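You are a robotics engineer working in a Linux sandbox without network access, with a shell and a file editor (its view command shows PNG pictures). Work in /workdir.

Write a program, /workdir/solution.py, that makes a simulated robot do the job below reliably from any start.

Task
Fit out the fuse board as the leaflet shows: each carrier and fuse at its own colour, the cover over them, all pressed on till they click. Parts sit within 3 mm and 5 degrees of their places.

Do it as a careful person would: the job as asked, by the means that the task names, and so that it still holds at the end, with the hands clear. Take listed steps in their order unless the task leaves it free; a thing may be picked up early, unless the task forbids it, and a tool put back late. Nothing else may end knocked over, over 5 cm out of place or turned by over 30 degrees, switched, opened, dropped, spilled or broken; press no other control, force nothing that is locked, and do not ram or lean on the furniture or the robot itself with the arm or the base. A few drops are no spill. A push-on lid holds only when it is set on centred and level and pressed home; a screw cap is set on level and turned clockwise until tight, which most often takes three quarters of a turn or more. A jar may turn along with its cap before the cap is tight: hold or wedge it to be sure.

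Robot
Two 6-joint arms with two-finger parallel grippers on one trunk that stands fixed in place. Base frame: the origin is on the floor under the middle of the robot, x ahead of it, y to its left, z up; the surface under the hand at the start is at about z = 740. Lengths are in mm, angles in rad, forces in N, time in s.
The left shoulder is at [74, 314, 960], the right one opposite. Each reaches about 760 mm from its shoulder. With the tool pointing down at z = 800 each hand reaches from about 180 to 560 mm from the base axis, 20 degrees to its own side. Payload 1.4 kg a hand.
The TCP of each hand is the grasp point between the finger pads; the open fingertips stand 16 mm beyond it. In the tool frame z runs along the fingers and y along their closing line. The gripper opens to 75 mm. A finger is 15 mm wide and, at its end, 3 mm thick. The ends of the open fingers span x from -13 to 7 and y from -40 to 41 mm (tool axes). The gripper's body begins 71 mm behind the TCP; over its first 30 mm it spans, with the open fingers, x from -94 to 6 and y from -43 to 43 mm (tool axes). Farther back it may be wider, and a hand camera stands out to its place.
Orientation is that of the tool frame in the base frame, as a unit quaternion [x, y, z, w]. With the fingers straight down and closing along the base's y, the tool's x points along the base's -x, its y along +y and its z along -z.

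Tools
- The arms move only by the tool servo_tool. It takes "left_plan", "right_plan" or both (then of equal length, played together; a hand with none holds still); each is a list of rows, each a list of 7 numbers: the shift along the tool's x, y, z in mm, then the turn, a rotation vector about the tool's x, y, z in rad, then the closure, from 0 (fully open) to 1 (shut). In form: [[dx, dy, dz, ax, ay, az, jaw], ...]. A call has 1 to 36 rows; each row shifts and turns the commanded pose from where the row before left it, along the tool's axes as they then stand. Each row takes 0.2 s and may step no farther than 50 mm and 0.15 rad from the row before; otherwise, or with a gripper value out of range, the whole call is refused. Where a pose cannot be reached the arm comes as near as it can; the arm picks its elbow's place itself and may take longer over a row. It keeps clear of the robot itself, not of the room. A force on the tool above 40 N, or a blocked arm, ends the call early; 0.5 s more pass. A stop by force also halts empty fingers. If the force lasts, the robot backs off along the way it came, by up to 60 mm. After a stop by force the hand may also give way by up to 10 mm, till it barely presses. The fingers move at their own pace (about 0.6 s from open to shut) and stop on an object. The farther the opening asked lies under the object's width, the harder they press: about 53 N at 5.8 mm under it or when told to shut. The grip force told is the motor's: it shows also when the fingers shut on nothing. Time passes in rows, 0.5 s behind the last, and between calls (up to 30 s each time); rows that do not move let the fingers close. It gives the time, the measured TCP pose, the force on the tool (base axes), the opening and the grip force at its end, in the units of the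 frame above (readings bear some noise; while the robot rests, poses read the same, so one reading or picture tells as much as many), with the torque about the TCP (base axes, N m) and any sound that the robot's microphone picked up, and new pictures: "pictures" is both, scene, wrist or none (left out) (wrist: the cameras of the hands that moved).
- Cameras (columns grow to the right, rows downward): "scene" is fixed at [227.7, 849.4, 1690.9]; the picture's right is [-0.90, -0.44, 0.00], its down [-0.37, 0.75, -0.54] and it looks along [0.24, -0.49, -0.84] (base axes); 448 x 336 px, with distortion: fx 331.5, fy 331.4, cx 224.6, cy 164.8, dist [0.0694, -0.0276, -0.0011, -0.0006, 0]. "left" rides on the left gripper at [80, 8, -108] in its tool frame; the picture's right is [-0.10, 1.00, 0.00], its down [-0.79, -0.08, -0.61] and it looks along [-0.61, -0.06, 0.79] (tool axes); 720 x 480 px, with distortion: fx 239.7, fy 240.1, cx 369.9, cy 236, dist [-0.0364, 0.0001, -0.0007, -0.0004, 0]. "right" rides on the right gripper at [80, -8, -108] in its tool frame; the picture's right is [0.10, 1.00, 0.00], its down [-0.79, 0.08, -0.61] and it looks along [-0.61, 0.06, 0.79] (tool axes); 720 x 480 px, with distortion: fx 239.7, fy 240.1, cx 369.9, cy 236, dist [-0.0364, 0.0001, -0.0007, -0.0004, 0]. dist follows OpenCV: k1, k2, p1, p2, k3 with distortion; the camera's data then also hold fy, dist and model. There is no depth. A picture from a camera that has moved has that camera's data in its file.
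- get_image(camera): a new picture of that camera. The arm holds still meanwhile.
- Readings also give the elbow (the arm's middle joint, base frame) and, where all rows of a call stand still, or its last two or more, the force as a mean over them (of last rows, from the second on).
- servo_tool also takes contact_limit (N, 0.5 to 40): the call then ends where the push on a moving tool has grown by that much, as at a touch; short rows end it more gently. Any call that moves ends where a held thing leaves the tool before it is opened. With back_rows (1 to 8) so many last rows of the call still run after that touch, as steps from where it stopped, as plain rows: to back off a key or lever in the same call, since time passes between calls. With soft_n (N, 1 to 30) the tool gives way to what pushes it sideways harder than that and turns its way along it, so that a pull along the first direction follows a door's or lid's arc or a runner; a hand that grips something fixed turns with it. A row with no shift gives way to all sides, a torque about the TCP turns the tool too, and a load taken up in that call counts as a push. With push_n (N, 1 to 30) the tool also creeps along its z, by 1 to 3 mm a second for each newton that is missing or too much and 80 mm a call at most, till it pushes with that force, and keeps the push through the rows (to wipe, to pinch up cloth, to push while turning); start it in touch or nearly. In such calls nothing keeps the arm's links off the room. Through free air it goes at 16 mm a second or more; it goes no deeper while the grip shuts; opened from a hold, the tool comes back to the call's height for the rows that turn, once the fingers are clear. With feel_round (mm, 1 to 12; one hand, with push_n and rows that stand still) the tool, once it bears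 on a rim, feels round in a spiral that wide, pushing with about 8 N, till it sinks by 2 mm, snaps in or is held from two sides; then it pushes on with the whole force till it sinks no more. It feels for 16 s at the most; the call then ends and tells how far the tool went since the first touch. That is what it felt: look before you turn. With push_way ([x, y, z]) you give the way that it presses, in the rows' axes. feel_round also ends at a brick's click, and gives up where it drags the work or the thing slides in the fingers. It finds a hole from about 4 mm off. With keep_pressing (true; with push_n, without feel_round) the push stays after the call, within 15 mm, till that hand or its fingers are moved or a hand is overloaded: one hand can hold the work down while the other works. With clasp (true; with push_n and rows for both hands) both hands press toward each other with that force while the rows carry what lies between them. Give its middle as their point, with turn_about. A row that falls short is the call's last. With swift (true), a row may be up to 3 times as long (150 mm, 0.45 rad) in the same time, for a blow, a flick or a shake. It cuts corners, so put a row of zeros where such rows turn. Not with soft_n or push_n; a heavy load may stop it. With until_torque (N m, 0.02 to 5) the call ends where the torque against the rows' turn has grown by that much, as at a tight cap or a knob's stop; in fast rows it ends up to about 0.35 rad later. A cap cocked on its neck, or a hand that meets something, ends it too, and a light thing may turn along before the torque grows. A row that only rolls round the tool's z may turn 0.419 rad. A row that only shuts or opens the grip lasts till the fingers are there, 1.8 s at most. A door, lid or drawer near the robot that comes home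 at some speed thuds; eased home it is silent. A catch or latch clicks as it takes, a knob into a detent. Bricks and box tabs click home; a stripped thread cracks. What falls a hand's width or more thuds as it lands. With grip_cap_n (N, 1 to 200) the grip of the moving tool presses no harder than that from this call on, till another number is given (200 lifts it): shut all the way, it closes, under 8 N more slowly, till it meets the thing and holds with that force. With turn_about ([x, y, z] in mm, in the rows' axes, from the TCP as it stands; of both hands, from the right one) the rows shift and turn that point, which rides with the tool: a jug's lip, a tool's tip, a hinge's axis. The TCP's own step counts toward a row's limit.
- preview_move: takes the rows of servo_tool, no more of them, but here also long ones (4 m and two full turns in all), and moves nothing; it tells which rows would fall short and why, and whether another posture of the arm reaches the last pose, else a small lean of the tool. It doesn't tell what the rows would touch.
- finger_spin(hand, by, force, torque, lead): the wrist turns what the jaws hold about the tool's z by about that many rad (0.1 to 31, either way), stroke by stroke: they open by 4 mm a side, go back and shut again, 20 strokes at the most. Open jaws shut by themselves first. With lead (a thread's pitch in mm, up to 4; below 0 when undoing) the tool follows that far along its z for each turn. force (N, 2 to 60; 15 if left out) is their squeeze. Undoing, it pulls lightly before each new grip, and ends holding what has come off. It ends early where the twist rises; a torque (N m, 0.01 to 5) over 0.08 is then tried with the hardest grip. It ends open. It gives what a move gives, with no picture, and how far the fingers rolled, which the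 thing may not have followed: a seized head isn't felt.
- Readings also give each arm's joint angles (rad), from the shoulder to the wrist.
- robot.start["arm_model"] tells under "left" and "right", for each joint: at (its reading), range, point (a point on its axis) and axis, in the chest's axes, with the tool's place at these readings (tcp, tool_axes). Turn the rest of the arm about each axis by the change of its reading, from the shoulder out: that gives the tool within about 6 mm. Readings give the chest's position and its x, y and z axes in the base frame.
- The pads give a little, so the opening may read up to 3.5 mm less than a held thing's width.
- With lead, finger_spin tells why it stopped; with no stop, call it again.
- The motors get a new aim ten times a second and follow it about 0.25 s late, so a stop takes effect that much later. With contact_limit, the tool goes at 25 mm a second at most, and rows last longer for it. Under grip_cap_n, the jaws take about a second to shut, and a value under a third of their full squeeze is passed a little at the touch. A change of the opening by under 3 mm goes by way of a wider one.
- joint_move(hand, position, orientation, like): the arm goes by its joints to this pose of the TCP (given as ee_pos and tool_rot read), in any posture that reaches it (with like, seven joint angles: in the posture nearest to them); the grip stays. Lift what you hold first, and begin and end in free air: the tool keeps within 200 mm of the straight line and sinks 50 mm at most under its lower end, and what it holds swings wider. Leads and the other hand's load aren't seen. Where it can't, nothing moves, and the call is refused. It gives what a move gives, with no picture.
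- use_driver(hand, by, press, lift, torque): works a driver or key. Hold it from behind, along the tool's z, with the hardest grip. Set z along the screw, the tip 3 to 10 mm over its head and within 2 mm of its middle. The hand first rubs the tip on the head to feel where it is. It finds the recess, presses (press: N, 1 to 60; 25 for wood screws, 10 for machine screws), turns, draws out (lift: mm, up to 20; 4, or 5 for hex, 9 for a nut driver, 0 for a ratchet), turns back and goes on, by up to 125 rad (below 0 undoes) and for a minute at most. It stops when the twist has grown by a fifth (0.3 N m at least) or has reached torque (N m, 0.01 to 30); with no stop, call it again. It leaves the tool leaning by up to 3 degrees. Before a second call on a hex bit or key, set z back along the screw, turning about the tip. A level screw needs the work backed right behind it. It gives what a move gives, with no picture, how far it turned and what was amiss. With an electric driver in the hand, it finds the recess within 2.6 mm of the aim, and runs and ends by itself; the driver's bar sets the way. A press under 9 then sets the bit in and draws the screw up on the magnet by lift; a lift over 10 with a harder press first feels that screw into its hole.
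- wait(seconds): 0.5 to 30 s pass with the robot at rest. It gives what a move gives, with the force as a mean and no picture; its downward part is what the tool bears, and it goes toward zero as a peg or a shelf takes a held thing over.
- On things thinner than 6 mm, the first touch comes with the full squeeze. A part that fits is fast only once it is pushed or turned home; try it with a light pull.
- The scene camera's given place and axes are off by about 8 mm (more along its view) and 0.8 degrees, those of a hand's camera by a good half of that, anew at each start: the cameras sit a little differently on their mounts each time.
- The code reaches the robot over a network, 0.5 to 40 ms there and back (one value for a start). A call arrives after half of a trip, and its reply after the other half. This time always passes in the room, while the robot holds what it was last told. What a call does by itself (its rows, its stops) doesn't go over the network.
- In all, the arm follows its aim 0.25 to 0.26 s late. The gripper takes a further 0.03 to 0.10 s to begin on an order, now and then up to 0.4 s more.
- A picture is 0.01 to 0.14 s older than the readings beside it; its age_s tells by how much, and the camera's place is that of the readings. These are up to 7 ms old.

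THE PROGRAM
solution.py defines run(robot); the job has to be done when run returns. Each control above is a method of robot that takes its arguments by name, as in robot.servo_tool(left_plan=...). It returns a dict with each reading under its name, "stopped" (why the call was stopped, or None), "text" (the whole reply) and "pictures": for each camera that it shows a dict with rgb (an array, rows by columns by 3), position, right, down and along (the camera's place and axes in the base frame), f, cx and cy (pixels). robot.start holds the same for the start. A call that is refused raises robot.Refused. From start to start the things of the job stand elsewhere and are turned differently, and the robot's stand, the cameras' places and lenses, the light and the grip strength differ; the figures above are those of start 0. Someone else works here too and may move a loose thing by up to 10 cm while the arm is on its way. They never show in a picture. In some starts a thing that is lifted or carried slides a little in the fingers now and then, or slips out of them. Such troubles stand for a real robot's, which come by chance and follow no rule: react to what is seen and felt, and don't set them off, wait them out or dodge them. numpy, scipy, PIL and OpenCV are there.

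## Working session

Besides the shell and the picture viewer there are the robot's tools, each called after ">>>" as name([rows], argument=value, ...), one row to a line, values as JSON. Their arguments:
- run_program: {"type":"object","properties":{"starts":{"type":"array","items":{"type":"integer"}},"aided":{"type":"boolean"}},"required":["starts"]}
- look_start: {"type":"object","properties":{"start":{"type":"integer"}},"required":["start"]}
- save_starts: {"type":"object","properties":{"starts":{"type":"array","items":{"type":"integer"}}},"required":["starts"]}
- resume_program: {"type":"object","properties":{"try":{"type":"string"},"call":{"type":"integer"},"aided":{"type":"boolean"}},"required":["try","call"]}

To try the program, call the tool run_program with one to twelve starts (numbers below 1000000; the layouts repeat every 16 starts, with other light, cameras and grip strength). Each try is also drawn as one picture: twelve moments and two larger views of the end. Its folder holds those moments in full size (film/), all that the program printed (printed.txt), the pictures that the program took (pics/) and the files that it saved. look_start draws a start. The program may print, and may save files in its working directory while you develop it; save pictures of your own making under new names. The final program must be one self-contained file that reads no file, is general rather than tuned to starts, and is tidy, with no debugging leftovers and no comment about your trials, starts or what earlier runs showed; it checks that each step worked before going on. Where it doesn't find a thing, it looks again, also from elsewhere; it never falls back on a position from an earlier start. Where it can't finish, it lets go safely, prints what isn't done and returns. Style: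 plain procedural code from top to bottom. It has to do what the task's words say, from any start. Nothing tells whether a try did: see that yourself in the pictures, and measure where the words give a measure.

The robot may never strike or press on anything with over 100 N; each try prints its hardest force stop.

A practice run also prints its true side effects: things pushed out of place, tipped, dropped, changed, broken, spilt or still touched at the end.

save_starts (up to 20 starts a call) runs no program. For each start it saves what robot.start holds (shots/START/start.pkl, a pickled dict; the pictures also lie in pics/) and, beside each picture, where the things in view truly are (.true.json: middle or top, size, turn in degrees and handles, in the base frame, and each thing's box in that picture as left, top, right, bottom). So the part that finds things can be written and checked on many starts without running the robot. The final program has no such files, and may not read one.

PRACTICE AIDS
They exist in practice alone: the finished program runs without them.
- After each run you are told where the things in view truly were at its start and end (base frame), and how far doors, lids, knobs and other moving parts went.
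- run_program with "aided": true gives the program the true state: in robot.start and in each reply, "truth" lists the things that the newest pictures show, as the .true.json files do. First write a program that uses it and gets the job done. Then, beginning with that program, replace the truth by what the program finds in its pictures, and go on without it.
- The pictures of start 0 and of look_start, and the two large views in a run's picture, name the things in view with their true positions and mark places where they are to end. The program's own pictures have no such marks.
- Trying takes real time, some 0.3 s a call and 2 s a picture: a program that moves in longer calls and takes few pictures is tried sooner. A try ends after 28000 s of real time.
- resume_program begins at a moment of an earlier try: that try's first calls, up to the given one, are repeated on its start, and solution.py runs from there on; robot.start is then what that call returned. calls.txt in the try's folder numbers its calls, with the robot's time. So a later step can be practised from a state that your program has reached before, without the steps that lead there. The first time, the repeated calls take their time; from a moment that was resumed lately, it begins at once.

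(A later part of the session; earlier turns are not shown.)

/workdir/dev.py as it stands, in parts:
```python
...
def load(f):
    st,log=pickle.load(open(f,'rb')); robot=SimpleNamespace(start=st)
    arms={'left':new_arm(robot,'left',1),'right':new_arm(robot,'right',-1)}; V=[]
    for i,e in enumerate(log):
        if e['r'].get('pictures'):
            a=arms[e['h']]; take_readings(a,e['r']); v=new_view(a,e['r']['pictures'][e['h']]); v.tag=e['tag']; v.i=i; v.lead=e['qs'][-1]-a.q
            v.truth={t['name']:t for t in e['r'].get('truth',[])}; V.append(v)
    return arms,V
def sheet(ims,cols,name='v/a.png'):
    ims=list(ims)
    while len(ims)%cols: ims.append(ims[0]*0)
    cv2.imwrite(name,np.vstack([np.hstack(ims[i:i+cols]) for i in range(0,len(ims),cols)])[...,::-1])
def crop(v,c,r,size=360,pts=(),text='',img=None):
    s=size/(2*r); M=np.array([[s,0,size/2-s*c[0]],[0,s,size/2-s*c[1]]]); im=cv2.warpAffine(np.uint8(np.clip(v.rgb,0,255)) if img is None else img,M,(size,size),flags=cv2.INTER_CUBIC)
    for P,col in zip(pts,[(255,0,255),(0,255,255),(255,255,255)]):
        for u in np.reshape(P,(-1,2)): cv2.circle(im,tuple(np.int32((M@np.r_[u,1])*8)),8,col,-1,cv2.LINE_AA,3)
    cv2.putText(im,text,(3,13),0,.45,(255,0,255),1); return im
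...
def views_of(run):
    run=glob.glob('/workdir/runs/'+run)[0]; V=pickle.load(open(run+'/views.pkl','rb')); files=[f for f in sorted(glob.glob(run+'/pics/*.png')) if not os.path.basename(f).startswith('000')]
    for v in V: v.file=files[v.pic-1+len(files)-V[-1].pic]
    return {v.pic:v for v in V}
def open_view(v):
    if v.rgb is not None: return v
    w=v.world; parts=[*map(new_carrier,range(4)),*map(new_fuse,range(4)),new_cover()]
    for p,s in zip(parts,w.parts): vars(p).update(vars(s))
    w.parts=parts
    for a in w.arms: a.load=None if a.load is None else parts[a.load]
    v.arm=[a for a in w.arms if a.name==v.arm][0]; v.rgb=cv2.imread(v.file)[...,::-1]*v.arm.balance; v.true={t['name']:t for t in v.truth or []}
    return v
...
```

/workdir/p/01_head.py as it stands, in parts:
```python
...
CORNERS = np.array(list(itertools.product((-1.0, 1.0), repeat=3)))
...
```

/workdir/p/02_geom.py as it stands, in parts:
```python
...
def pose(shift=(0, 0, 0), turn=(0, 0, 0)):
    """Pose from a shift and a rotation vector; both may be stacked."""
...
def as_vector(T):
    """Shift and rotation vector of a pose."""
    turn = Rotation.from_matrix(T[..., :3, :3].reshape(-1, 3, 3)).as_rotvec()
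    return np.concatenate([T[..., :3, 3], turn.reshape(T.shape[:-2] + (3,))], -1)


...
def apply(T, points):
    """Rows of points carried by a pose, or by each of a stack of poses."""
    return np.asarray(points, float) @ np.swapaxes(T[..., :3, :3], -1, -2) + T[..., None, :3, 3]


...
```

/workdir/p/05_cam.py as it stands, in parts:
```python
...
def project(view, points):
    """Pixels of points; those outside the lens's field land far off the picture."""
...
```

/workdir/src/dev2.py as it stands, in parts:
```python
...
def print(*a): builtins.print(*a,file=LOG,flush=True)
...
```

```bash
cd /workdir && cat p/11*.py p/12*.py; cat src/debug.py; cat build.py
```

```text
# ---------------------------------------------------------------- handling the parts

# Heights above its seat at which a part is lined up on its way down, and at which it first touches.
STAGES = {"carrier": (40, 21, 14), "fuse": (34, 14, 6.5), "cover": (72, 44, 27, 19)}
FOOT = {"carrier": -21, "fuse": 0, "cover": -30}


def lowering(arm, depth):
    """The turn of the shoulder alone that lowers the fingers so far."""
    return np.eye(6)[1] * depth / -jacobian(arm, arm.q, apply(tool_at(arm, arm.q), [PAD])[0])[2, 1]


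def hovering(arm, T, height):
    """The pose from which the shoulder alone lowers the tool to T."""
    return tool_at(arm, reachable(arm, T) - lowering(arm, height))


def touch_down(arm, T):
    """Lower the hand by the shoulder alone, softly, till it rests on something at about the height of T."""
    step = lowering(arm, apply(tool_at(arm, arm.q) - T, [PAD])[0, 2] + 7)
    play(arm, [arm.q + lead(arm, arm.q, step) + share * step for share in (0, 0.25, 0.5, 0.75, 1, 1)])


def press(arm, force):
    """Press straight down with the robot's own force control, then take the force off again."""
    rows = [[0, 0, 0, 0, 0, 0, arm.jaw]] * 30
    way = (tool_at(arm, arm.q)[:3, :3].T @ -Z).tolist()
    take_readings(arm, arm.robot.servo_tool(**{arm.name + "_plan": rows}, push_n=force, push_way=way))
    note('press',arm)  #D
    regain_command(arm)


def holding(arm):
    return arm.load is not None and arm.gap > arm.width - 4


def set_gap(arm, gap):
    play(arm, [arm.aim] * 5, gap=gap)


def rise(arm, height):
    """Draw the hand straight up and out, or along the shoulder's arc where that is out of reach."""
    goal = backed(tool_at(arm, arm.q), height)
    if slack(joints_for(arm, goal)) > -0.02:
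        return glide(arm, goal, 5)
    return follow(arm, eased_path(arm, np.array([arm.q, arm.q - np.eye(6)[1] * height / 500])))


def texture(view):
    """The fine changes of colour in a picture, whatever the light."""
    tone = np.diff(np.log(view.rgb + 30), axis=2)
    return cv2.GaussianBlur(tone, (0, 0), 0.8) - cv2.GaussianBlur(tone, (0, 0), 3)


def skin(view, part, T):
    """Points on those faces of a part that the view shows and that do not mirror their surroundings."""
    if part.kind == "fuse":
        return apply(T, grid((-19, 19), (-2.5, 2.6), 6.3, 0.5).reshape(-1, 3))
    cube = np.random.default_rng(0).normal(size=(1500, 3))
    cube /= abs(cube).max(1, keepdims=True)
    boxes = part_boxes(part, T)
    points = np.vstack([apply(middle, cube[:int(25 * half.sum())] * (half + 0.01)) for middle, half in boxes])
    return points[in_sight(view, points, boxes)]


def fit_grip(arm):
    """Find by its outline how far along the load the fingers have closed, and keep the picture."""
    view, part = look(arm), arm.load
    along = np.r_[unit(np.cross(tool_at(arm, arm.q)[2, :3], Y)), 0, 0, 0]
    axes = np.kron(np.eye(2), arm.grip[:3, :3])
    spread = axes.T @ (doubt((0.05, 0.5, 0.05), (0.003, 0.001, 0.006)) + 3 * np.outer(along, along)) @ axes
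    if part.kind == "cover":
        spread += doubt(1, (0.003, 0.003, 0.02))
    fit = fit_part(view, part, tool_at(arm, arm.q) @ arm.grip, spread, 4)
    dbg('   grip share %.2f'%fit.share,'change',as_vector(inverse(tool_at(arm, arm.q)@arm.grip)@fit.pose)*DEG)  #D
    arm.grip, arm.grip_view = inverse(tool_at(arm, arm.q)) @ fit.pose, view


def follow_cover(arm, view):
    """Follow by its outline how the cover swings and turns on its knob."""
    tool = tool_at(arm, arm.q)
    axes = np.kron(np.eye(2), arm.grip[:3, :3])
    swing = np.r_[np.cross(Y, arm.grip[:3, 3] - PAD), Y] @ axes
    loose = np.outer(swing, swing) * 0.03 ** 2 + doubt(0, (0, 0, 0.02)) + axes.T @ doubt((1, 0.2, 1), 0.002) @ axes
    kept = best = fit_part(view, arm.load, tool @ arm.grip, doubt(0.02, 0.0005), 1)
    for swung, turned in itertools.product((0, -0.06, 0.06, -0.13, 0.13), (0, -0.05, 0.05)):
        if best.share < 0.9:
            start = tool @ pose(PAD, Y * swung) @ pose(-PAD) @ arm.grip @ pose(turn=Z * turned)
            best = max(best, fit_part(view, arm.load, start, loose, 4), key=lambda fit: fit.share)
    if best.share > kept.share + 0.06:
        dbg('   SWING %.2f %.2f'%(kept.share,best.share),as_vector(inverse(tool@arm.grip)@best.pose)*DEG)  #D
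        arm.grip = inverse(tool) @ best.pose


def check_grip(arm, view):
    """Follow a load that slides down or turns between the fingers, by comparing it with the kept picture."""
    if not holding(arm):
        raise Trouble("it slipped out of the fingers")
    if arm.load.kind == "cover":
        return follow_cover(arm, view)
    kept, tool = arm.grip_view, tool_at(arm, arm.grip_view.q)
    slides = grid((-2, 13), (-4, 4.1), 0, 0.5).reshape(-1, 3)
    steady, down = length(slides).argmin(), unit(tool_at(arm, arm.q)[2, :3] * [-1, 0, -1])
    moves = pose(PAD + slides[:, :1] * down, slides[:, 1:2] * Y / 20) @ pose(-PAD)
    pixels = project(kept, apply(tool @ moves @ inverse(tool), skin(kept, arm.load, tool @ arm.grip)))
    now, before = sample(texture(view), pixels), sample(texture(kept), pixels[steady])
    matches = unit((now - now.mean(1, keepdims=True)).reshape(len(moves), -1)) @ unit((before - before.mean(0)).ravel())
    best = (matches - 0.13 * slides.any(1)).argmax()
    if best!=steady or matches[best]<.55: dbg('   SLIDE',slides[best][:2]*[1,57.3/20],'%.2f %.2f'%(matches[steady],matches[best]))  #D
    if matches[best] < 0.33:
        raise Trouble("it has shifted between the fingers")
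    if best != steady:
        arm.grip, arm.grip_view = moves[best] @ arm.grip, view


def pick_up(world, part, step):
    """Grasp a part, looking at it again on the way down, and lift it."""
    arm, grasp = step.arm, step.variant @ step.hold
    travel(world, arm, np.clip(joints_for(arm, backed(part.pose @ grasp, LIFT)), LOWEST, HIGHEST), opening_for(step.width))
    above = 22 if part.kind == "cover" else 15
    for reach, scope in ((6, 14), (5, 7), (4, 0), (4, 0)):
        if track(look(arm), part, reach, scope) < 0.38:
            raise Trouble("it is no longer where it was")
        goal = backed(part.pose @ grasp, above)
        if scope == 14:
            glide(arm, goal)
        elif settle(arm, goal, PAD, 1.5, rounds=1):
            break
        settle(arm, goal, PAD, 1.0)
    goal = part.pose @ grasp
    if part.kind == "fuse":
        glide(arm, hovering(arm, goal, 4), 4)
        touch_down(arm, goal)
        dbg('   touched at %.1f'%(apply(tool_at(arm, arm.q) - goal, [PAD])[0, 2]))  #D
        goal = raised(goal, apply(tool_at(arm, arm.q) - goal, [PAD])[0, 2])
    else:
        glide(arm, goal, 4)
        settle(arm, goal, PAD, 1.3, height=0.9, rounds=4)
    miss = as_vector(inverse(goal) @ tool_at(arm, arm.q))
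    note('at grasp %s'%(miss*DEG),arm)  #D
    set_gap(arm, 0)
    note('shut',arm)  #D
    if arm.gap < 5 or step.square and not -4 < arm.gap - step.width < 2.5:
        raise Trouble("the fingers did not close on it squarely")
    arm.load, arm.width, arm.grip = part, arm.gap, inverse(step.hold @ pose(miss[:3] * [1, 0, 1], miss[3:] * Y))
    fit_grip(arm)
    rise(arm, LIFT)
    check_grip(arm, look(arm))


def let_go(arm):
    """Open the fingers and take the hand up and away."""
    if arm.load:
        arm.load.pose, arm.load = tool_at(arm, arm.q) @ arm.grip, None
    play(arm, [arm.q] * 2)
    for gap in (arm.gap + 4, opening_for(arm.gap)):
        set_gap(arm, gap)
    rise(arm, LIFT)


def set_down(world, arm, spot):
    """Stand the load on the table."""
    goal = spot @ inverse(arm.grip)
    travel(world, arm, reachable(arm, raised(goal, LIFT)))
    glide(arm, hovering(arm, goal, 6))
    touch_down(arm, goal)
    let_go(arm)


def reachable(arm, T):
    q = joints_for(arm, T)
    if slack(q) < -0.03:
        raise Trouble("a pose is out of reach")
    return q


def sight_board(world, arm):
    """Where the board is for the hand, from a picture that also shows the load."""
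    view = look(arm)
    check_grip(arm, view)
    boxes = seated_boxes(world) + part_boxes(arm.load, tool_at(arm, arm.q) @ arm.grip)[arm.load.kind == "cover":]
    fit = (fit_board(view, world.board, doubt(4, 0.012), (10, 6, 4, 3, 2), [(T, half + 1) for T, half in boxes])
           or search_board(view, boxes))
    if not fit or length(fit.pose[:3, 3] - world.board[:3, 3]) > 15:
        raise Trouble("the board is no longer where it was")
    compare(world,arm,view,fit)  #D
    return fit.pose


def land(world, arm, landing):
    """Bring the load to just over a pose on the board, checking by eye till it is there, and lower it."""
    span = max(arm.load.half[0], 35)
    for _ in range(5):
        goal = sight_board(world, arm) @ landing @ inverse(arm.grip)
        if settle(arm, hovering(arm, goal, 5), foot(arm), 0.9, span, rounds=1):
            break
        settle(arm, hovering(arm, goal, 5), foot(arm), 0.7, span, rounds=5)
    touch_down(arm, goal)


def foot(arm):
    """The middle of the load's underside, in the tool's frame."""
    return apply(arm.grip, [FOOT[arm.load.kind] * Z])[0]


def offset_from(world, arm, place):
    """How far the load's foot is seen to be from where it is at a pose on the board."""
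    wanted = sight_board(world, arm) @ place @ inverse(arm.grip)
    return (apply(tool_at(arm, arm.q), [foot(arm)]) - apply(wanted, [foot(arm)]))[0]


def press_home(world, arm, seat):
    """Press the load till it clicks. If it is nearly home but does not, take hold of it higher up."""
    clicks = arm.clicks
    for force in (24, 30):
        if arm.clicks == clicks:
            push(arm, foot(arm), -15 * Z)
            note('push',arm)  #D
        if arm.clicks == clicks:
            press(arm, force)
        if arm.clicks > clicks or offset_from(world, arm, seat)[2] > 4.5 or force == 30:
            return
        held = tool_at(arm, arm.q) @ arm.grip
        set_gap(arm, arm.width + 7)
        settle(arm, raised(held @ inverse(arm.grip), 2), PAD, 1.0, height=1, rounds=3)
        set_gap(arm, 0)
        arm.grip[::2, 3] = (inverse(tool_at(arm, arm.q)) @ held)[::2, 3]
        fit_grip(arm)


def seat_load(world, arm, seat):
    """Line the load up over its seat, feel that it goes in, and press it on till it clicks."""
    part, clicks = arm.load, arm.clicks
    *stages, touch = STAGES[part.kind]
    STATE.seat=seat  #D
    travel(world, arm, reachable(arm, raised(world.board @ seat @ inverse(arm.grip), stages[0])))
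    for height in stages[1:]:
        glide(arm, raised(sight_board(world, arm) @ seat @ inverse(arm.grip), height), 4)
    for shift in (0, 0, 1.2, -1.2, 0, 2.4, -2.4):
        lengthwise = unit(np.cross((seat @ inverse(arm.grip))[:3, 1], Z))
        landing = pose(lengthwise * shift + Z * touch) @ seat
        land(world, arm, landing)
        if part.kind != "fuse":
            push(arm, foot(arm), -7 * Z)
        miss = offset_from(world, arm, landing)
        # Where the load rests on top, its height is known, and with it its distance from the camera.
        sight = unit(arm.mount[:3, 3] - arm.grip[:3, 3])
        steepness = tool_at(arm, arm.q)[2, :3] @ sight
        error = sight * np.clip(-miss[2] / steepness, -5, 5) * (part.kind != "cover" and steepness > 0.5)
        entered = miss[2] < -3.5
        dbg('landed',miss,'corrected',miss+tool_at(arm, arm.q)[:3, :3] @ error)  #D
        if not entered:
            arm.grip[:3, 3] += error
        if arm.clicks == clicks and (entered or length(miss + tool_at(arm, arm.q)[:3, :3] @ error) < 1):
            press_home(world, arm, seat)
        if arm.clicks > clicks:
            offset_from(world,arm,seat); dbg('seated')  #D
            part.seated = True
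            let_go(arm)
            return move_board(world, world.board)
        glide(arm, raised(sight_board(world, arm) @ seat @ inverse(arm.grip), stages[-1]), 4)
    raise Trouble("it did not click home")


# ---------------------------------------------------------------- the job

def put_aside(world, arm):
    """Set the load down on the easiest free spot of the table, as nearly upright as the hand can hold it."""
    held = tool_at(arm, arm.q) @ arm.grip
    slants = np.outer(np.linspace(0, 1, 5), as_vector(inverse(levelled(held, 0)) @ held)[3:])[:, None]
    spots, costs = free_spots(world, arm.load)
    spots = spots @ pose(turn=slants)
    costs = costs + 4 * length(slants) + length(spots[..., :3, 3] - held[:3, 3]) / 500
    costs += abs(length(spots[..., :2, 3] - arm.base[:2, 3]) - 430) / 150
    costs += strain(arm, spots @ inverse(arm.grip), obstacles(world), np.full(costs.shape, arm.width - 12))
    set_down(world, arm, spots.reshape(-1, 4, 4)[costs.argmin()])


def clear_hands(world):
    """After trouble: bring both hands up and empty."""
    for arm in world.arms:
        if holding(arm):
            rise(arm, LIFT)
            put_aside(world, arm)
        elif not arm.parked:
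            let_go(arm)


def fit_out(world, part):
    """Bring one part to its seat, looking afresh whenever something goes wrong."""
    troubled, misses = False, 0
    for _ in range(14):
        try:
            if troubled:
                clear_hands(world)
                survey(world)
            inspect(world, part)
            step = plan_pinch(world, part) if misses % 3 == 2 else plan_step(world, part)
            show_step(world,part,step)  #D
            misses += 1
            pick_up(world, part, step)
            troubled, misses = False, 0
            if step.seat is not None:
                return seat_load(world, step.arm, step.seat)
            if step.square:
                set_down(world, step.arm, step.spot)
            else:
                put_aside(world, step.arm)
        except Trouble as trouble:
            print(f"{part.name}: {trouble}; looking again")
            on_trouble(world,part,trouble)  #D
            troubled = True
    raise Trouble(f"the {part.name} could not be seated")


def run(robot):
    world = SimpleNamespace(arms=[new_arm(robot, "left", 1), new_arm(robot, "right", -1)], board=None, leaflet=[],
                            holders=[], surveys=0, parts=[*map(new_carrier, range(4)), *map(new_fuse, range(4)), new_cover()])
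    try:
        world=restore(world,robot)  #D
        if world.board is None:  #D
            get_bearings(world)  #D
        #F get_bearings(world)
        for part in world.parts:
            if part.seated: continue  #D
            checkpoint(world,part)  #D
            fit_out(world, part)
    except (Trouble, robot.Refused) as trouble:
        print(f"Giving up: {trouble}. Not seated:", ", ".join(part.name for part in world.parts if not part.seated))
    for arm in world.arms:
        park(world, arm)

import builtins,pickle,base64,time,copy,traceback,zlib
np.set_printoptions(suppress=True,precision=1,linewidth=220)
LOG=open('dev.txt','w'); DEG=np.array([1,1,1,57.3,57.3,57.3]); STATE=SimpleNamespace(calls=0,pics=0,views=[],world=None,t0=time.time(),done=0)
def dbg(*a): builtins.print('%d/%d'%(STATE.calls,STATE.pics),*a,file=LOG,flush=True)
def note(tag,arm):
    r=arm.reply; dbg(tag,'pad',apply(tool_at(arm,arm.q),[PAD])[0],'F',r[arm.name+'_wrist_force'],'gap',arm.gap,r['stopped'] or '',r.get('heard') or '',[l[:230] for l in r['text'].split('\n') if not l.startswith(('left_','right_','left joints','right joints','chest','time_s','heard'))] or '')
def tname(p): return 'clear fuse cover' if p.kind=='cover' else p.colour+(' fuse carrier' if p.kind=='carrier' else ' fuse')
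def compare(world,arm,view,fit):
    seat=STATE.seat; p=arm.load; S=fit.pose@levelled(seat,seat[2,3]); P=tool_at(arm,arm.q)@arm.grip
    e=np.r_[(inverse(S)@P)[:3,3],as_vector(inverse(fit.pose@seat)@P)[3:]]*DEG; t={t['name']:t for t in arm.reply.get('truth',[])}; s=''
    if tname(p) in t and 'slate fuse board' in t:
        b=t['slate fuse board']; B=pose([*b['centre'][:2],740],Z*np.radians(b['yaw']))@pose(Y*9.5)@levelled(seat,seat[2,3]); x=t[tname(p)]
        s='true %s yaw %.0f tilt %s'%(apply(inverse(B),[x['centre']])[0]-13*Z*(p.kind=='cover'),(x['yaw']-b['yaw']+90)%180-90,x['tilt'])
    dbg('  off seat',e,s,'board %d %.2f'%(fit.hits,fit.share),fit.pose[:3,3]-world.board[:3,3])
def show_step(world,p,st):
    v=as_vector(st.variant if st.variant[0,0]>0 else st.variant@HALF_TURNS[1])[3:]
    dbg('==',p.name,as_vector(p.pose)[:3],'tilt %.0f'%np.degrees(np.arccos(p.pose[2,2])),'score',sorted([round(float(f.score),2) for f in search_part.fits])[::-1][:2],st.arm.name,'lean %.0f width %.0f x %.0f cost %.1f'%(np.degrees(np.arcsin(-st.hold[2,0])),st.width,apply(st.hold,[PAD])[0,0],st.cost),v if length(v)>.01 else '','seat roll %.0f'%np.degrees(np.arccos(st.seat[2,2])) if st.seat is not None else st.spot[:3,3] if st.square else ('PINCH',st.choice),'TUMBLED'*p.tumbled)
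def on_trouble(world,p,t):
    dbg('!!',p.name,t,[a.reply['stopped'] for a in world.arms]); STATE.troubles=getattr(STATE,'troubles',0)+1
    if STATE.troubles>MAX_TROUBLE: raise KeyboardInterrupt
def plain(world):
    w=copy.copy(world); w.parts=[SimpleNamespace(pose=p.pose,seated=p.seated,tumbled=p.tumbled) for p in world.parts]
    w.holders=[SimpleNamespace(pose=h.pose,half=h.half) for h in world.holders]
    w.arms=[SimpleNamespace(**{**vars(a),'robot':None,'reply':None,'grip_view':getattr(getattr(a,'grip_view',None),'pic',None),'load':None if a.load is None else [p is a.load for p in world.parts].index(True)}) for a in world.arms]
    return copy.deepcopy(w)
def revive(w,robot=None):
    parts=[*map(new_carrier,range(4)),*map(new_fuse,range(4)),new_cover()]
    for p,s in zip(parts,w.parts): vars(p).update(vars(s))
    w.parts=parts
    for a in w.arms:
        a.adrift=False; a.robot=robot; a.load=None if a.load is None else parts[a.load]
        if robot: a.reply=robot.start
    return w
def checkpoint(world,part):
    pickle.dump(plain(world),open('ck%d.pkl'%STATE.calls,'wb')); dbg('#### checkpoint',part.name,'real %.0f cpu %.0f'%(time.time()-STATE.t0,time.process_time()))
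    STATE.done+=1
    if STATE.done>MAX_PARTS: raise KeyboardInterrupt
def restore(world,robot):
    if RESUME: world=revive(pickle.loads(zlib.decompress(base64.b64decode(RESUME))),robot); STATE.calls=RESUME_CALL
    STATE.world=world
    for a in world.arms:
        if a.load: a.grip_view=new_view(a,robot.start['pictures'][a.name])
    return world
_new_view=new_view
def new_view(arm,picture):
    v=_new_view(arm,picture); x=SimpleNamespace(**{**vars(v),'rgb':None,'arm':arm.name}); x.pic=v.pic=STATE.pics; x.call=STATE.calls
    x.where=[f.name for f in traceback.extract_stack()][-3]; x.truth=arm.reply.get('truth'); x.world=plain(STATE.world); STATE.views.append(x); return v
class Counted:
    def __init__(s,r): s.r=r; s.start=r.start; s.Refused=r.Refused
    def __getattr__(s,n):
        def f(**kw):
            r=getattr(s.r,n)(**kw); STATE.calls+=1; STATE.pics+=bool(r.get('pictures'))
            if r.get('stopped') or r.get('heard'): dbg('   >>',n,(r.get('stopped') or '')[:150],r.get('heard') or '')
            return r
        return f
_run=run
def run(robot):
    try: _run(Counted(robot))
    except KeyboardInterrupt: pass
    except Exception: dbg(traceback.format_exc()[-900:]); builtins.print(traceback.format_exc()[-150:])
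    finally: pickle.dump(STATE.views,open('views.pkl','wb')); dbg('end real %.0f cpu %.0f'%(time.time()-STATE.t0,time.process_time()))
import sys,glob,re,base64,zlib
o=dict(a.split('=') for a in sys.argv[1:] if '=' in a)
s=''.join(open(f).read() for f in sorted(glob.glob('/workdir/p/*.py')))
if 'final' in sys.argv:
    s=''.join(l.replace('#F ','') for l in s.splitlines(True) if not l.rstrip().endswith('#D'))
    s=re.sub(r'\n+(# -{20})',r'\n\n\n\1',s)
else:
    s+=open('/workdir/src/debug.py').read()+'\nMAX_PARTS=%s; MAX_TROUBLE=%s; RESUME=None\n'%(o.get('parts',99),o.get('trouble',6))
    if 'ck' in o: s+='RESUME=%r; RESUME_CALL=%s\n'%(base64.b64encode(zlib.compress(open(o['ck'],'rb').read())),re.findall(r'ck(\d+)',o['ck'])[0])
    if 'at' in o:
        import pickle
        r,c=o['at'].split(':'); v=[v for v in pickle.load(open('/workdir/runs/%s/views.pkl'%r,'rb')) if v.call==int(c)][0]
        s+='RESUME=%r; RESUME_CALL=%s\n'%(base64.b64encode(zlib.compress(pickle.dumps(v.world))),c)
    if 'exp' in o: s+=open(o['exp']).read()
open('/workdir/solution.py','w').write(s); compile(s,'solution.py','exec'); print(len(s.splitlines()),'lines')
```

```bash
cd /workdir && ls; ls runs | tail -30; cat show.sh; cat dev.py; cat ed.py; cat t58.py; cat t39.py; ls runs/037_start9
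```

```text
V.pkl
V2.pkl
boards.pkl
boards2.pkl
build.py
cal
dev.py
dev.txt
e1.py
e2.py
e3.py
e4.py
e5.py
e6.py
e7.py
e8.py
ed.py
fing.pkl
layouts.pkl
lm.py
mont.py
p
pics
runs
shots
show.sh
solution.py
src
start0
t1.py
t10.py
t11.py
t12.py
t13.py
t14.py
t15.py
t2.py
t20.py
t21.py
t22.py
t23.py
t24.py
t25.py
t26.py
t27.py
t28.py
t29.py
t3.py
t30.py
t31.py
t32.py
t33.py
t34.py
t35.py
t36.py
t37.py
t38.py
t39.py
t4.py
t40.py
t41.py
t42.py
t43.py
t44.py
t45.py
t46.py
t47.py
t48.py
t49.py
t5.py
t50.py
t51.py
t52.py
t53.py
t54.py
t55.py
t56.py
t57.py
t58.py
t59.py
t6.py
t60.py
t61.py
t62.py
t63.py
t7.py
t8.py
t9.py
v
worlds.pkl
022_start9
023_start0
024_start8
025_start12
025_start8
026_start8
027_start8
028_start8
029_start8
030_start8
031_start8
032_start8
033_start8
034_start8
035_start8
036_start0
036_start1
036_start12
036_start14
036_start2
036_start4
036_start6
036_start7
037_start10
037_start11
037_start13
037_start3
037_start5
037_start9
038_start9
#!/bin/bash
for d in "$@"; do echo "--- $d"; grep -v "nudge\|shut\|checkpoint\|>>.*snap$\|resync\|at grasp\|touched at" runs/$d/dev.txt | awk '/off seat|track/{p=$0;next} /seated$/{print p;next} /!!/{print p} {print}' | sed 's/pad \[[^]]*\]//; s/board [0-9]* \(0\...\).*/b\1/; s/F \[.*, \([-0-9.]*\)\] gap/F \1 gap/; s/\[None, None\]//; s/corrected.*//; s/ -\?0\. -\?0\. -\?0\. *\]/]/; s/seat roll 0//' | tr -s ' ' | cut -c1-${W:-140}; done
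import glob,pickle,sys,os
for f in sorted(glob.glob('/workdir/p/0*.py'))+sorted(glob.glob('/workdir/p/1*.py')): exec(compile(open(f).read(),f,'exec'))
np.set_printoptions(suppress=True,precision=2,linewidth=220)
LOGS=sorted(glob.glob('runs/022*/log.pkl')+glob.glob('runs/014*/log.pkl'),key=lambda f:int(f.split('start')[1].split('/')[0]))
def load(f):
    st,log=pickle.load(open(f,'rb')); robot=SimpleNamespace(start=st)
    arms={'left':new_arm(robot,'left',1),'right':new_arm(robot,'right',-1)}; V=[]
    for i,e in enumerate(log):
        if e['r'].get('pictures'):
            a=arms[e['h']]; take_readings(a,e['r']); v=new_view(a,e['r']['pictures'][e['h']]); v.tag=e['tag']; v.i=i; v.lead=e['qs'][-1]-a.q
            v.truth={t['name']:t for t in e['r'].get('truth',[])}; V.append(v)
    return arms,V
def sheet(ims,cols,name='v/a.png'):
    ims=list(ims)
    while len(ims)%cols: ims.append(ims[0]*0)
    cv2.imwrite(name,np.vstack([np.hstack(ims[i:i+cols]) for i in range(0,len(ims),cols)])[...,::-1])
def crop(v,c,r,size=360,pts=(),text='',img=None):
    s=size/(2*r); M=np.array([[s,0,size/2-s*c[0]],[0,s,size/2-s*c[1]]]); im=cv2.warpAffine(np.uint8(np.clip(v.rgb,0,255)) if img is None else img,M,(size,size),flags=cv2.INTER_CUBIC)
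    for P,col in zip(pts,[(255,0,255),(0,255,255),(255,255,255)]):
        for u in np.reshape(P,(-1,2)): cv2.circle(im,tuple(np.int32((M@np.r_[u,1])*8)),8,col,-1,cv2.LINE_AA,3)
    cv2.putText(im,text,(3,13),0,.45,(255,0,255),1); return im
def ready(f):
    "calibrated views; truth mapped into the calibrated frame"
    arms,V=load(f); c='cal/'+f.split('/')[1]+'.pkl'; os.makedirs('cal',exist_ok=True); w=SimpleNamespace(arms=list(arms.values()))
    for a in w.arms:
        calibrate_camera(a,[v for v in V if v.tag=='survey' and v.arm is a])
        for v in V:
            if v.arm is a and v.tag!='survey': v.rgb*=a.balance
    if not os.path.exists(c):
        W=[]
        for v in V:
            v.camera=tool_at(v.arm,v.q)@v.arm.mount
            if v.tag in('survey','board'):
                fit=search_board(v)
                if fit: v.board=inverse(v.camera)@fit.pose; v.spread=fit.spread; W.append(v)
        calibrate(w,W); print(f,len(W),np.sqrt((w.misses[28:]**2).mean()).round(2),[(a.zero*1000).round() for a in w.arms])
        pickle.dump((w.board,[(a.base,a.zero,a.mount) for a in w.arms]),open(c,'wb'))
    w.board,A=pickle.load(open(c,'rb'))
    for a,(b,z,m) in zip(w.arms,A): a.base,a.zero,a.mount=b,z,m
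    t=[v.truth['slate fuse board'] for v in V if 'slate fuse board' in v.truth][0]
    w.G=w.board@inverse(pose([*t['centre'][:2],0],Z*np.radians(t['yaw']))@pose(Y*9.5))
    for v in V:
        v.camera=tool_at(v.arm,v.q)@v.arm.mount; v.clear=None
        v.true={n:w.G@pose(np.array(t['centre'])-740*Z,Z*np.radians(t['yaw'])) for n,t in v.truth.items()}
    return w,V
def tname(p): return 'clear fuse cover' if p.kind=='cover' else p.colour+(' fuse carrier' if p.kind=='carrier' else ' fuse')
def scene(f):
    w,V=ready(f); U=[v for v in V if v.tag in('survey',)]; w.holders=[]; w.table=find_table(U); w.leaflet=find_leaflet(w.arms,U); find_holders(w,U)
    w.parts=[*map(new_carrier,range(4)),*map(new_fuse,range(4)),new_cover()]
    return w,V,U
def dbg(*a): print(*a)
DEG=np.array([1,1,1,57.3,57.3,57.3])
def views_of(run):
    run=glob.glob('/workdir/runs/'+run)[0]; V=pickle.load(open(run+'/views.pkl','rb')); files=[f for f in sorted(glob.glob(run+'/pics/*.png')) if not os.path.basename(f).startswith('000')]
    for v in V: v.file=files[v.pic-1+len(files)-V[-1].pic]
    return {v.pic:v for v in V}
def open_view(v):
    if v.rgb is not None: return v
    w=v.world; parts=[*map(new_carrier,range(4)),*map(new_fuse,range(4)),new_cover()]
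    for p,s in zip(parts,w.parts): vars(p).update(vars(s))
    w.parts=parts
    for a in w.arms: a.load=None if a.load is None else parts[a.load]
    v.arm=[a for a in w.arms if a.name==v.arm][0]; v.rgb=cv2.imread(v.file)[...,::-1]*v.arm.balance; v.true={t['name']:t for t in v.truth or []}
    return v
def outline_px(v,p,T): return project(v,apply(T,part_outline(p,(inverse(T)@v.camera)[:3,3])[0]))
if os.path.exists('/workdir/v/a.png'): os.remove('/workdir/v/a.png')
import glob
def rep(old,new):
    hits=[(f,open(f).read()) for f in sorted(glob.glob('/workdir/p/*.py'))+['/workdir/src/debug.py']]
    hits=[(f,s) for f,s in hits if old in s]
    assert len(hits)==1 and hits[0][1].count(old)==1,(len(hits),old[:70])
    open(hits[0][0],'w').write(hits[0][1].replace(old,new))
def fun(name,new):
    "replace a whole top-level function"
    import re
    for f in sorted(glob.glob('/workdir/p/*.py')):
        s=open(f).read(); m=re.search(r'^def %s\(.*?(?=\n\n\n|\n*\Z)'%name,s,re.S|re.M)
        if m: open(f,'w').write((s[:m.start()]+new.strip('\n')+s[m.end():]) if new else s[:m.start()]+s[m.end():].lstrip('\n')); return
    assert 0,name
from dev import *
import time,json
W=pickle.load(open('worlds.pkl','rb'))
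def job(k):
    w=W[k]; o=[]; t=time.time(); T={}
    for f in glob.glob('shots/%d/**/*.true.json'%k,recursive=True):
        j=json.load(open(f))
        for x in (j if isinstance(j,list) else j.get('things',j)): T[x['name']]=x
    y=T['yellow fuse carrier']; w.parts[1].pose=pose(np.array(y['centre'])+[5,0,-740],Z*np.radians(y['yaw']+90))@pose(turn=X*np.radians(y['tilt']))
    for p in w.parts: p.tumbled=False
    for p in w.parts:
        s=''
        for n in range(4):
            try: st=plan_step(w,p)
            except Trouble: s+='X'; break
            H=st.hold; v=as_vector(st.variant if st.variant[0,0]>0 else st.variant@HALF_TURNS[1])[3:]
            q3=min(joints_for(st.arm,p.pose@st.variant@H)[2],joints_for(st.arm,(w.board@st.seat if st.seat is not None else st.spot if st.square else p.pose)@H)[2])
            s+='%s%.0f%s%s%s(%.1f)'%(st.arm.name[0].upper(),np.degrees(np.arcsin(-H[2,0])),'e' if st.width>40 else 'c' if st.width<12 else '','~' if length(v)>.01 else '','!%.2f'%q3 if q3<.85 else '',st.cost)
            if not st.square: s+='PINCH%s'%st.choice; break
            if st.seat is not None: break
            p.pose=st.spot
        p.pose=w.board@p.seat; o.append(s)
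    print(k,' '.join(o),round(time.time()-t),flush=True)
from multiprocessing import Pool
Pool(2).map(job,list(map(int,sys.argv[1:])) or list(W))
from dev import *
if os.path.exists('v/a.png'): os.remove('v/a.png')
ims=[]; size=int(sys.argv[1]); R=float(sys.argv[2])
for arg in sys.argv[3:]:
    r,ii=arg.split(':'); V=views_of(r); K=sorted(V)
    for i in ii.split(','):
        i=min(K,key=lambda k:abs(k-int(i)-.1)); v=open_view(V[i]); a=v.arm; n=open_view(V[K[min(K.index(i)+1,len(K)-1)]])
        pad=apply(tool_at(a,v.q),[PAD*(11 if v.where=='look_at' else 1)])[0]
        if a.load is None:
            k=min(range(9),key=lambda k:1e9 if v.world.parts[k].pose is None else length(v.world.parts[k].pose[:3,3]-pad)); p=v.world.parts[k]; T=p.pose if n.world.parts[k].pose is None else n.world.parts[k].pose
        else: p=a.load; T=tool_at(a,v.q)@(n.arm.grip if n.arm.load else a.grip)
        ims+=[crop(v,project(v,T[:3,3]),R,size,[outline_px(v,p,T)],text='%s %d %s'%(r[-2:],i,v.where))]
sheet(ims,1400//size)
calls.txt
ck37.pkl
ck68.pkl
dev.txt
film
film.png
pics
printed.txt
solution.py
views.pkl
```

View /workdir/start0/pics/000_scene.png

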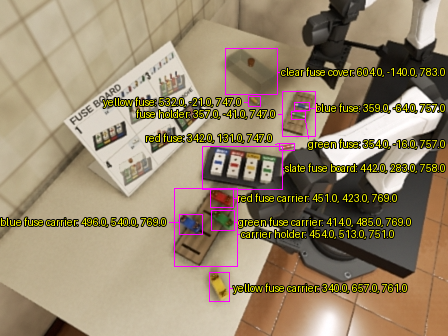

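```bash
cd /workdir && cat > lay.py <<'E'
import glob,json,numpy as np
for k in range(16):
    T={}
    for f in glob.glob('shots/%d/**/*.true.json'%k,recursive=True):
        j=json.load(open(f))
        for x in (j if isinstance(j,list) else j.get('things',j)): T[x['name']]=x
    s=''
    for n in ['slate fuse board']+[c+' fuse carrier' for c in('green','yellow','red','blue')]+[c+' fuse' for c in('green','yellow','red','blue')]+['clear fuse cover']:
        x=T.get(n)
        if x is None: s+=' -'; continue
        c=x['centre']; s+=' %s(%d,%d,%d|%d%s)'%(n[0]+n.split()[-1][0],c[0],c[1],c[2]-740,x['yaw'],' T%d'%x['tilt'] if x['tilt']>3 else '')
    print(k,s)
E
python3 lay.py; W=170 bash show.sh 037_start9 037_start5 037_start11
```

```text
0  sb(442,283,18|15) gc(414,485,29|-101) yc(340,657,21|56) rc(451,423,29|-92) bc(496,540,29|-96) gf(354,-16,17|-85 T5) yf(532,-21,7|67) rf(342,131,7|-51) bf(359,-64,17|-85 T5) cc(604,-140,43|-22)
1  sb(511,257,18|26) gc(481,576,29|-77) yc(635,566,21|-117) rc(562,438,21|80) bc(468,634,29|-77) gf(347,30,7|-86) yf(407,-113,7|95) rf(368,81,7|51) bf(472,1,17|-95 T5) cc(618,14,43|-79)
2  sb(560,151,18|-89) gc(594,446,29|-95) yc(465,458,21|127) rc(554,376,29|-140) bc(599,506,29|-95) gf(515,-105,17|-90 T5) yf(427,-253,7|-93) rf(428,87,7|42) bf(421,-191,7|-81) cc(643,-210,43|-101)
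3  sb(651,199,18|106) gc(454,439,29|-104) yc(748,580,21|105) rc(440,380,29|-104) bc(666,383,21|70) gf(449,14,7|-170) yf(425,-143,7|-16) rf(444,100,7|-78) bf(515,-103,17|-90 T5) cc(685,-175,43|28)
4  sb(505,171,18|-2) gc(598,352,29|-105) yc(400,480,21|126) rc(436,293,21|42) bc(614,410,29|-105) gf(370,-125,7|125) yf(503,-183,17|-76 T5) rf(347,39,7|14) bf(492,-137,17|-76 T5) cc(640,-73,43|-93)
5  sb(552,182,18|-42) gc(513,481,29|-78) yc(442,642,13|132 T90) rc(571,352,21|-104) bc(501,540,29|-78) gf(429,-100,7|179) yf(382,-246,7|-47) rf(464,4,7|94) bf(501,-161,17|-97 T5) cc(692,-147,43|145)
6  sb(560,96,18|88) gc(394,404,29|-113) yc(432,607,21|142) rc(370,349,29|-113) bc(417,459,29|-113) gf(426,-107,17|-86 T5) yf(490,-281,7|61) rf(325,-1,7|-31) bf(346,-240,7|166) cc(653,-175,43|33)
7  sb(513,183,18|-66) gc(572,447,29|-126) yc(570,673,21|83) rc(537,399,29|-126) bc(608,495,29|-126) gf(465,-55,17|-90 T5) yf(492,-240,7|169) rf(358,49,7|112) bf(465,-103,17|-90 T5) cc(651,-110,43|-6)
8  sb(477,240,18|-116) gc(377,486,29|-97) yc(516,558,21|-76) rc(370,426,29|-97) bc(385,545,29|-97) gf(365,-5,17|-90 T5) yf(262,-114,7|53) rf(270,145,7|-102) bf(275,61,7|45) cc(510,-34,43|-72)
9  sb(391,194,18|46) gc(493,464,29|-107) yc(445,599,13|-176 T90) rc(476,406,29|-107) bc(510,521,29|-107) gf(258,-54,7|-79) yf(268,-223,7|98) rf(240,2,7|175) bf(267,-157,7|-149) cc(467,-133,43|-90)
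10  sb(516,269,18|-6) gc(430,493,21|2) yc(644,755,21|63) rc(499,474,21|86) bc(637,533,29|-70) gf(437,72,7|119) yf(504,-124,7|130) rf(436,128,7|-57) bf(420,-52,7|102) cc(673,51,43|80)
11  sb(499,252,18|-95) gc(489,518,29|-112) yc(576,674,13|-113 T90) rc(466,463,29|-112) bc(511,574,29|-112) gf(554,-7,7|-132) yf(371,-77,7|71) rf(360,125,7|-10) bf(400,8,7|-30) cc(725,-5,43|-98)
12  sb(519,161,18|91) gc(467,395,29|-94) yc(492,616,21|78) rc(462,336,29|-94) bc(471,455,29|-94) gf(457,-141,17|-101 T5) yf(353,-215,7|-115) rf(332,46,7|73) bf(448,-188,17|-101 T5) cc(628,-102,43|76)
13  sb(570,157,18|-169) gc(477,407,29|-86) yc(619,630,21|159) rc(481,347,29|-86) bc(429,459,28|103 T21) gf(517,-53,17|-89 T5) yf(422,-109,7|-123) rf(432,14,7|-178) bf(517,-101,17|-89 T5) cc(662,-169,43|66)
14  sb(497,134,18|106) gc(568,426,29|-85) yc(505,625,21|64) rc(574,366,29|-85) bc(343,476,21|-124) gf(427,-110,17|-81 T5) yf(516,-341,7|151) rf(420,-62,17|-81 T5) bf(305,-112,7|-76) cc(574,-157,43|-71)
15  sb(434,273,18|-170) gc(410,490,29|-84) yc(509,601,21|-4) rc(512,431,21|159) bc(404,549,29|-84) gf(302,-38,17|-67 T5) yf(339,-126,17|-67 T5) rf(478,105,7|-54) bf(321,-82,17|-67 T5) cc(628,-35,43|134)
--- 037_start9
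41/20 == green carrier [494.8 467.8 29. ] tilt 0 score [0.72, 0.72] left lean 6 width 26 x 0 cost 0.5 
48/23 grip share 0.97 change [-0.1 -0.1 0. -0. -0. 0. ]
60/29 landed [-0.5 0.4 -4.3] 
61/29 push F 12.7 gap 25.2 
62/29 press F 24.5 gap 25.2 snap 
64/30 off seat [-0.2 -0. 1. -0.3 1.1 -0. ] true [-0.4 0.6 0.3] yaw 0 tilt 1 b0.86
72/32 == yellow carrier [445.8 601.7 10. ] tilt 84 score [0.6, 0.57] left lean -42 width 68 x 0 cost 4.7 [370. 540. 21.] TUMBLED
87/36 grip share 0.94 change [-0. 0.3 -2.5 0. -0.1 -0.2]
101/39 == yellow carrier [387.7 525.8 13. ] tilt 90 score [0.64, 0.64] left lean 60 width 68 x 0 cost 4.6 
128/44 track 0.70 [-0. -0. 0.4 0. -0.1 0. ]
141/44 !! yellow carrier the fingers did not close on it squarely 
165/53 == yellow carrier [387. 524.6 10. ] tilt 99 score [0.69, 0.64] left lean 48 width 68 x 0 cost 8.6 [-0.4 -0. -0. ] [370. 575. 21.] TUMBLED
183/56 track 0.32 [ 1.2 0.1 0.4 -0. -0.5 0.1]
183/56 !! yellow carrier it is no longer where it was 
208/66 == yellow carrier [385.7 525.6 13. ] tilt 91 score [0.66, 0.66] left lean 0 width 29 x -0 cost 0.2 ('PINCH', array([ 0. , 0. , 0. , -0.4])) 
219/69 grip share 0.17 change [-0.4 -0. -1.3 -0. -0.1 0. ]
221/70 Traceback (most recent call last):
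 File "solution.py", line 1628, in run
 try: _run(Counted(robot))
 ~~~~^^^^^^^^^^^^^^^^
 File "solution.py", line 1565, in run
 fit_out(world, part)
 ~~~~~~~^^^^^^^^^^^^^
 File "solution.py", line 1546, in fit_out
 put_aside(world, step.arm)
 ~~~~~~~~~^^^^^^^^^^^^^^^^^
 File "solution.py", line 1513, in put_aside
 costs += strain(arm, spots @ inverse(arm.grip), obstacles(world), np.full(costs.shape, arm.width - 12))
 ~~~~~~^^^^^^^^^^^^^^^^^^^^^^^^^^^^^^^^^^^^^^^^^^^^^^^^^^^^^^^^^^^^^^^^^^^^^^^^^^^^^^^^^^^^^^^^
 File "solution.py", line 999, in strain
 for width in () if widths is None else set(widths):
 ~~~^^^^^^^^
TypeError: unhashable type: 'numpy.ndarray'

221/70 end real 554 cpu 83
--- 037_start5
42/21 == green carrier [523.7 483.6 29. ] tilt 0 score [0.8, 0.8] left lean 18 width 26 x 0 cost 0.6 
55/25 grip share 0.88 change [-0.9 -0.4 0. -0. -0. 0.1]
70/31 landed [ 0.2 0.1 -8. ] 
71/31 push F 13.5 gap 25.1 snap 
72/32 off seat [ 0.2 -0.6 0.3 1.4 0.3 -0.3] true [-0.3 -0.1 0.3] yaw 1 tilt 2 b0.98
80/34 == yellow carrier [453.1 643.7 13. ] tilt 90 score [0.61, 0.61] left lean 42 width 26 x -24 cost 9.8 [-0.2 -0. 0.5] 
107/39 track 0.79 [-3. 0.5 -0.6 0. 0.6 -0. ]
120/39 !! yellow carrier the fingers did not close on it squarely 
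145/49 == yellow carrier [492.4 660.2 10. ] tilt 80 score [0.6, 0.57] left lean -48 width 12 x 23 cost 10.2 [-0.2 0. -0.2] [440. 330. 21.] TUMBLED
171/53 track 0.62 [-2.3 0.2 -0.5 -0. -0.6 -0.1]
184/53 !! yellow carrier the fingers did not close on it squarely 
210/64 == yellow carrier [520.7 659.9 13. ] tilt 90 score [0.57, 0.57] left lean 8 width 29 x 0 cost 1.2 ('PINCH', array([ 0. , 3. , 0.6, -0. ])) 
223/67 grip share 0.14 change [-0.5 0. -0.2 0. 0.1 -0. ]
225/68 Traceback (most recent call last):
 File "solution.py", line 1628, in run
 try: _run(Counted(robot))
 ~~~~^^^^^^^^^^^^^^^^
 File "solution.py", line 1565, in run
 fit_out(world, part)
 ~~~~~~~^^^^^^^^^^^^^
 File "solution.py", line 1546, in fit_out
 put_aside(world, step.arm)
 ~~~~~~~~~^^^^^^^^^^^^^^^^^
 File "solution.py", line 1513, in put_aside
 costs += strain(arm, spots @ inverse(arm.grip), obstacles(world), np.full(costs.shape, arm.width - 12))
 ~~~~~~^^^^^^^^^^^^^^^^^^^^^^^^^^^^^^^^^^^^^^^^^^^^^^^^^^^^^^^^^^^^^^^^^^^^^^^^^^^^^^^^^^^^^^^^
 File "solution.py", line 999, in strain
 for width in () if widths is None else set(widths):
 ~~~^^^^^^^^
TypeError: unhashable type: 'numpy.ndarray'

225/68 end real 578 cpu 76
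--- 037_start11
43/22 == green carrier [493.1 518.1 29. ] tilt 0 score [0.74, 0.74] left lean 12 width 26 x 0 cost 0.6 
53/26 grip share 0.97 change [-1.1 -0.3 0. -0. 0. 0.1]
65/32 landed [1.2 0. 1.7] 
81/39 landed [ 0.2 -0.2 -7.7] 
82/39 push F 14.2 gap 25.0 snap 
83/40 off seat [ 0.6 -0. 0.6 -0.5 1.1 -0.3] true [-0.5 0.1 0.3] yaw 0 tilt 1 b0.96
91/42 == yellow carrier [583.8 675. 10. ] tilt 81 score [0.55, 0.54] left lean -36 width 12 x 23 cost 9.8 [0. 0. 0.2] [405. 610. 21.] TUMBLED
93/43 track 0.21 [-0.3 -4. 22.8 0.1 1.8 0.3]
93/43 !! yellow carrier it is no longer where it was 
119/54 == yellow carrier [544.9 737.1 10. ] tilt 94 score [0.61, 0.61] left lean 5 width 29 x -0 cost 2.3 ('PINCH', array([ 0. , 9. , 0.6, -1.9])) TUMBLED
127/57 grip share 0.20 change [ 1. 0.1 0.1 0. 0. -0. ]
130/59 Traceback (most recent call last):
 File "solution.py", line 1628, in run
 try: _run(Counted(robot))
 ~~~~^^^^^^^^^^^^^^^^
 File "solution.py", line 1565, in run
 fit_out(world, part)
 ~~~~~~~^^^^^^^^^^^^^
 File "solution.py", line 1546, in fit_out
 put_aside(world, step.arm)
 ~~~~~~~~~^^^^^^^^^^^^^^^^^
 File "solution.py", line 1513, in put_aside
 costs += strain(arm, spots @ inverse(arm.grip), obstacles(world), np.full(costs.shape, arm.width - 12))
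 ~~~~~~^^^^^^^^^^^^^^^^^^^^^^^^^^^^^^^^^^^^^^^^^^^^^^^^^^^^^^^^^^^^^^^^^^^^^^^^^^^^^^^^^^^^^^^^
 File "solution.py", line 999, in strain
 for width in () if widths is None else set(widths):
 ~~~^^^^^^^^
TypeError: unhashable type: 'numpy.ndarray'

130/59 end real 373 cpu 50
```

```bash
cd /workdir && cat > t64.py <<'E'
from dev import *
ims=[]
for r,ps in (('037_start9',(19,20,31)),('036_start2',(20,21,33))):
    V=views_of(r)
    for i in ps:
        v=open_view(V[i]); h=v.world.holders[-1] if len(v.world.holders)>1 else v.world.holders[0]
        h=max(v.world.holders,key=lambda h:h.pose[1,3]); print(h.half,as_vector(h.pose))
        ims.append(crop(v,project(v,h.pose[:3,3]),150,460,[project(v,apply(h.pose,CORNERS*h.half))],text=str(i)))
sheet(ims,3)
E
python3 t64.py
```

```text
[115.   42.5  11. ] [505.33 496.07  11.     0.     0.     1.28]
[115.   42.5  11. ] [505.33 496.07  11.     0.     0.     1.28]
[115.   42.5  11. ] [505.33 496.07  11.     0.     0.     1.28]
[115.   42.5  11. ] [585.81 476.3   11.     0.     0.     1.5 ]
[115.   42.5  11. ] [585.81 476.3   11.     0.     0.     1.5 ]
[115.   42.5  11. ] [585.81 476.3   11.     0.     0.     1.5 ]
```

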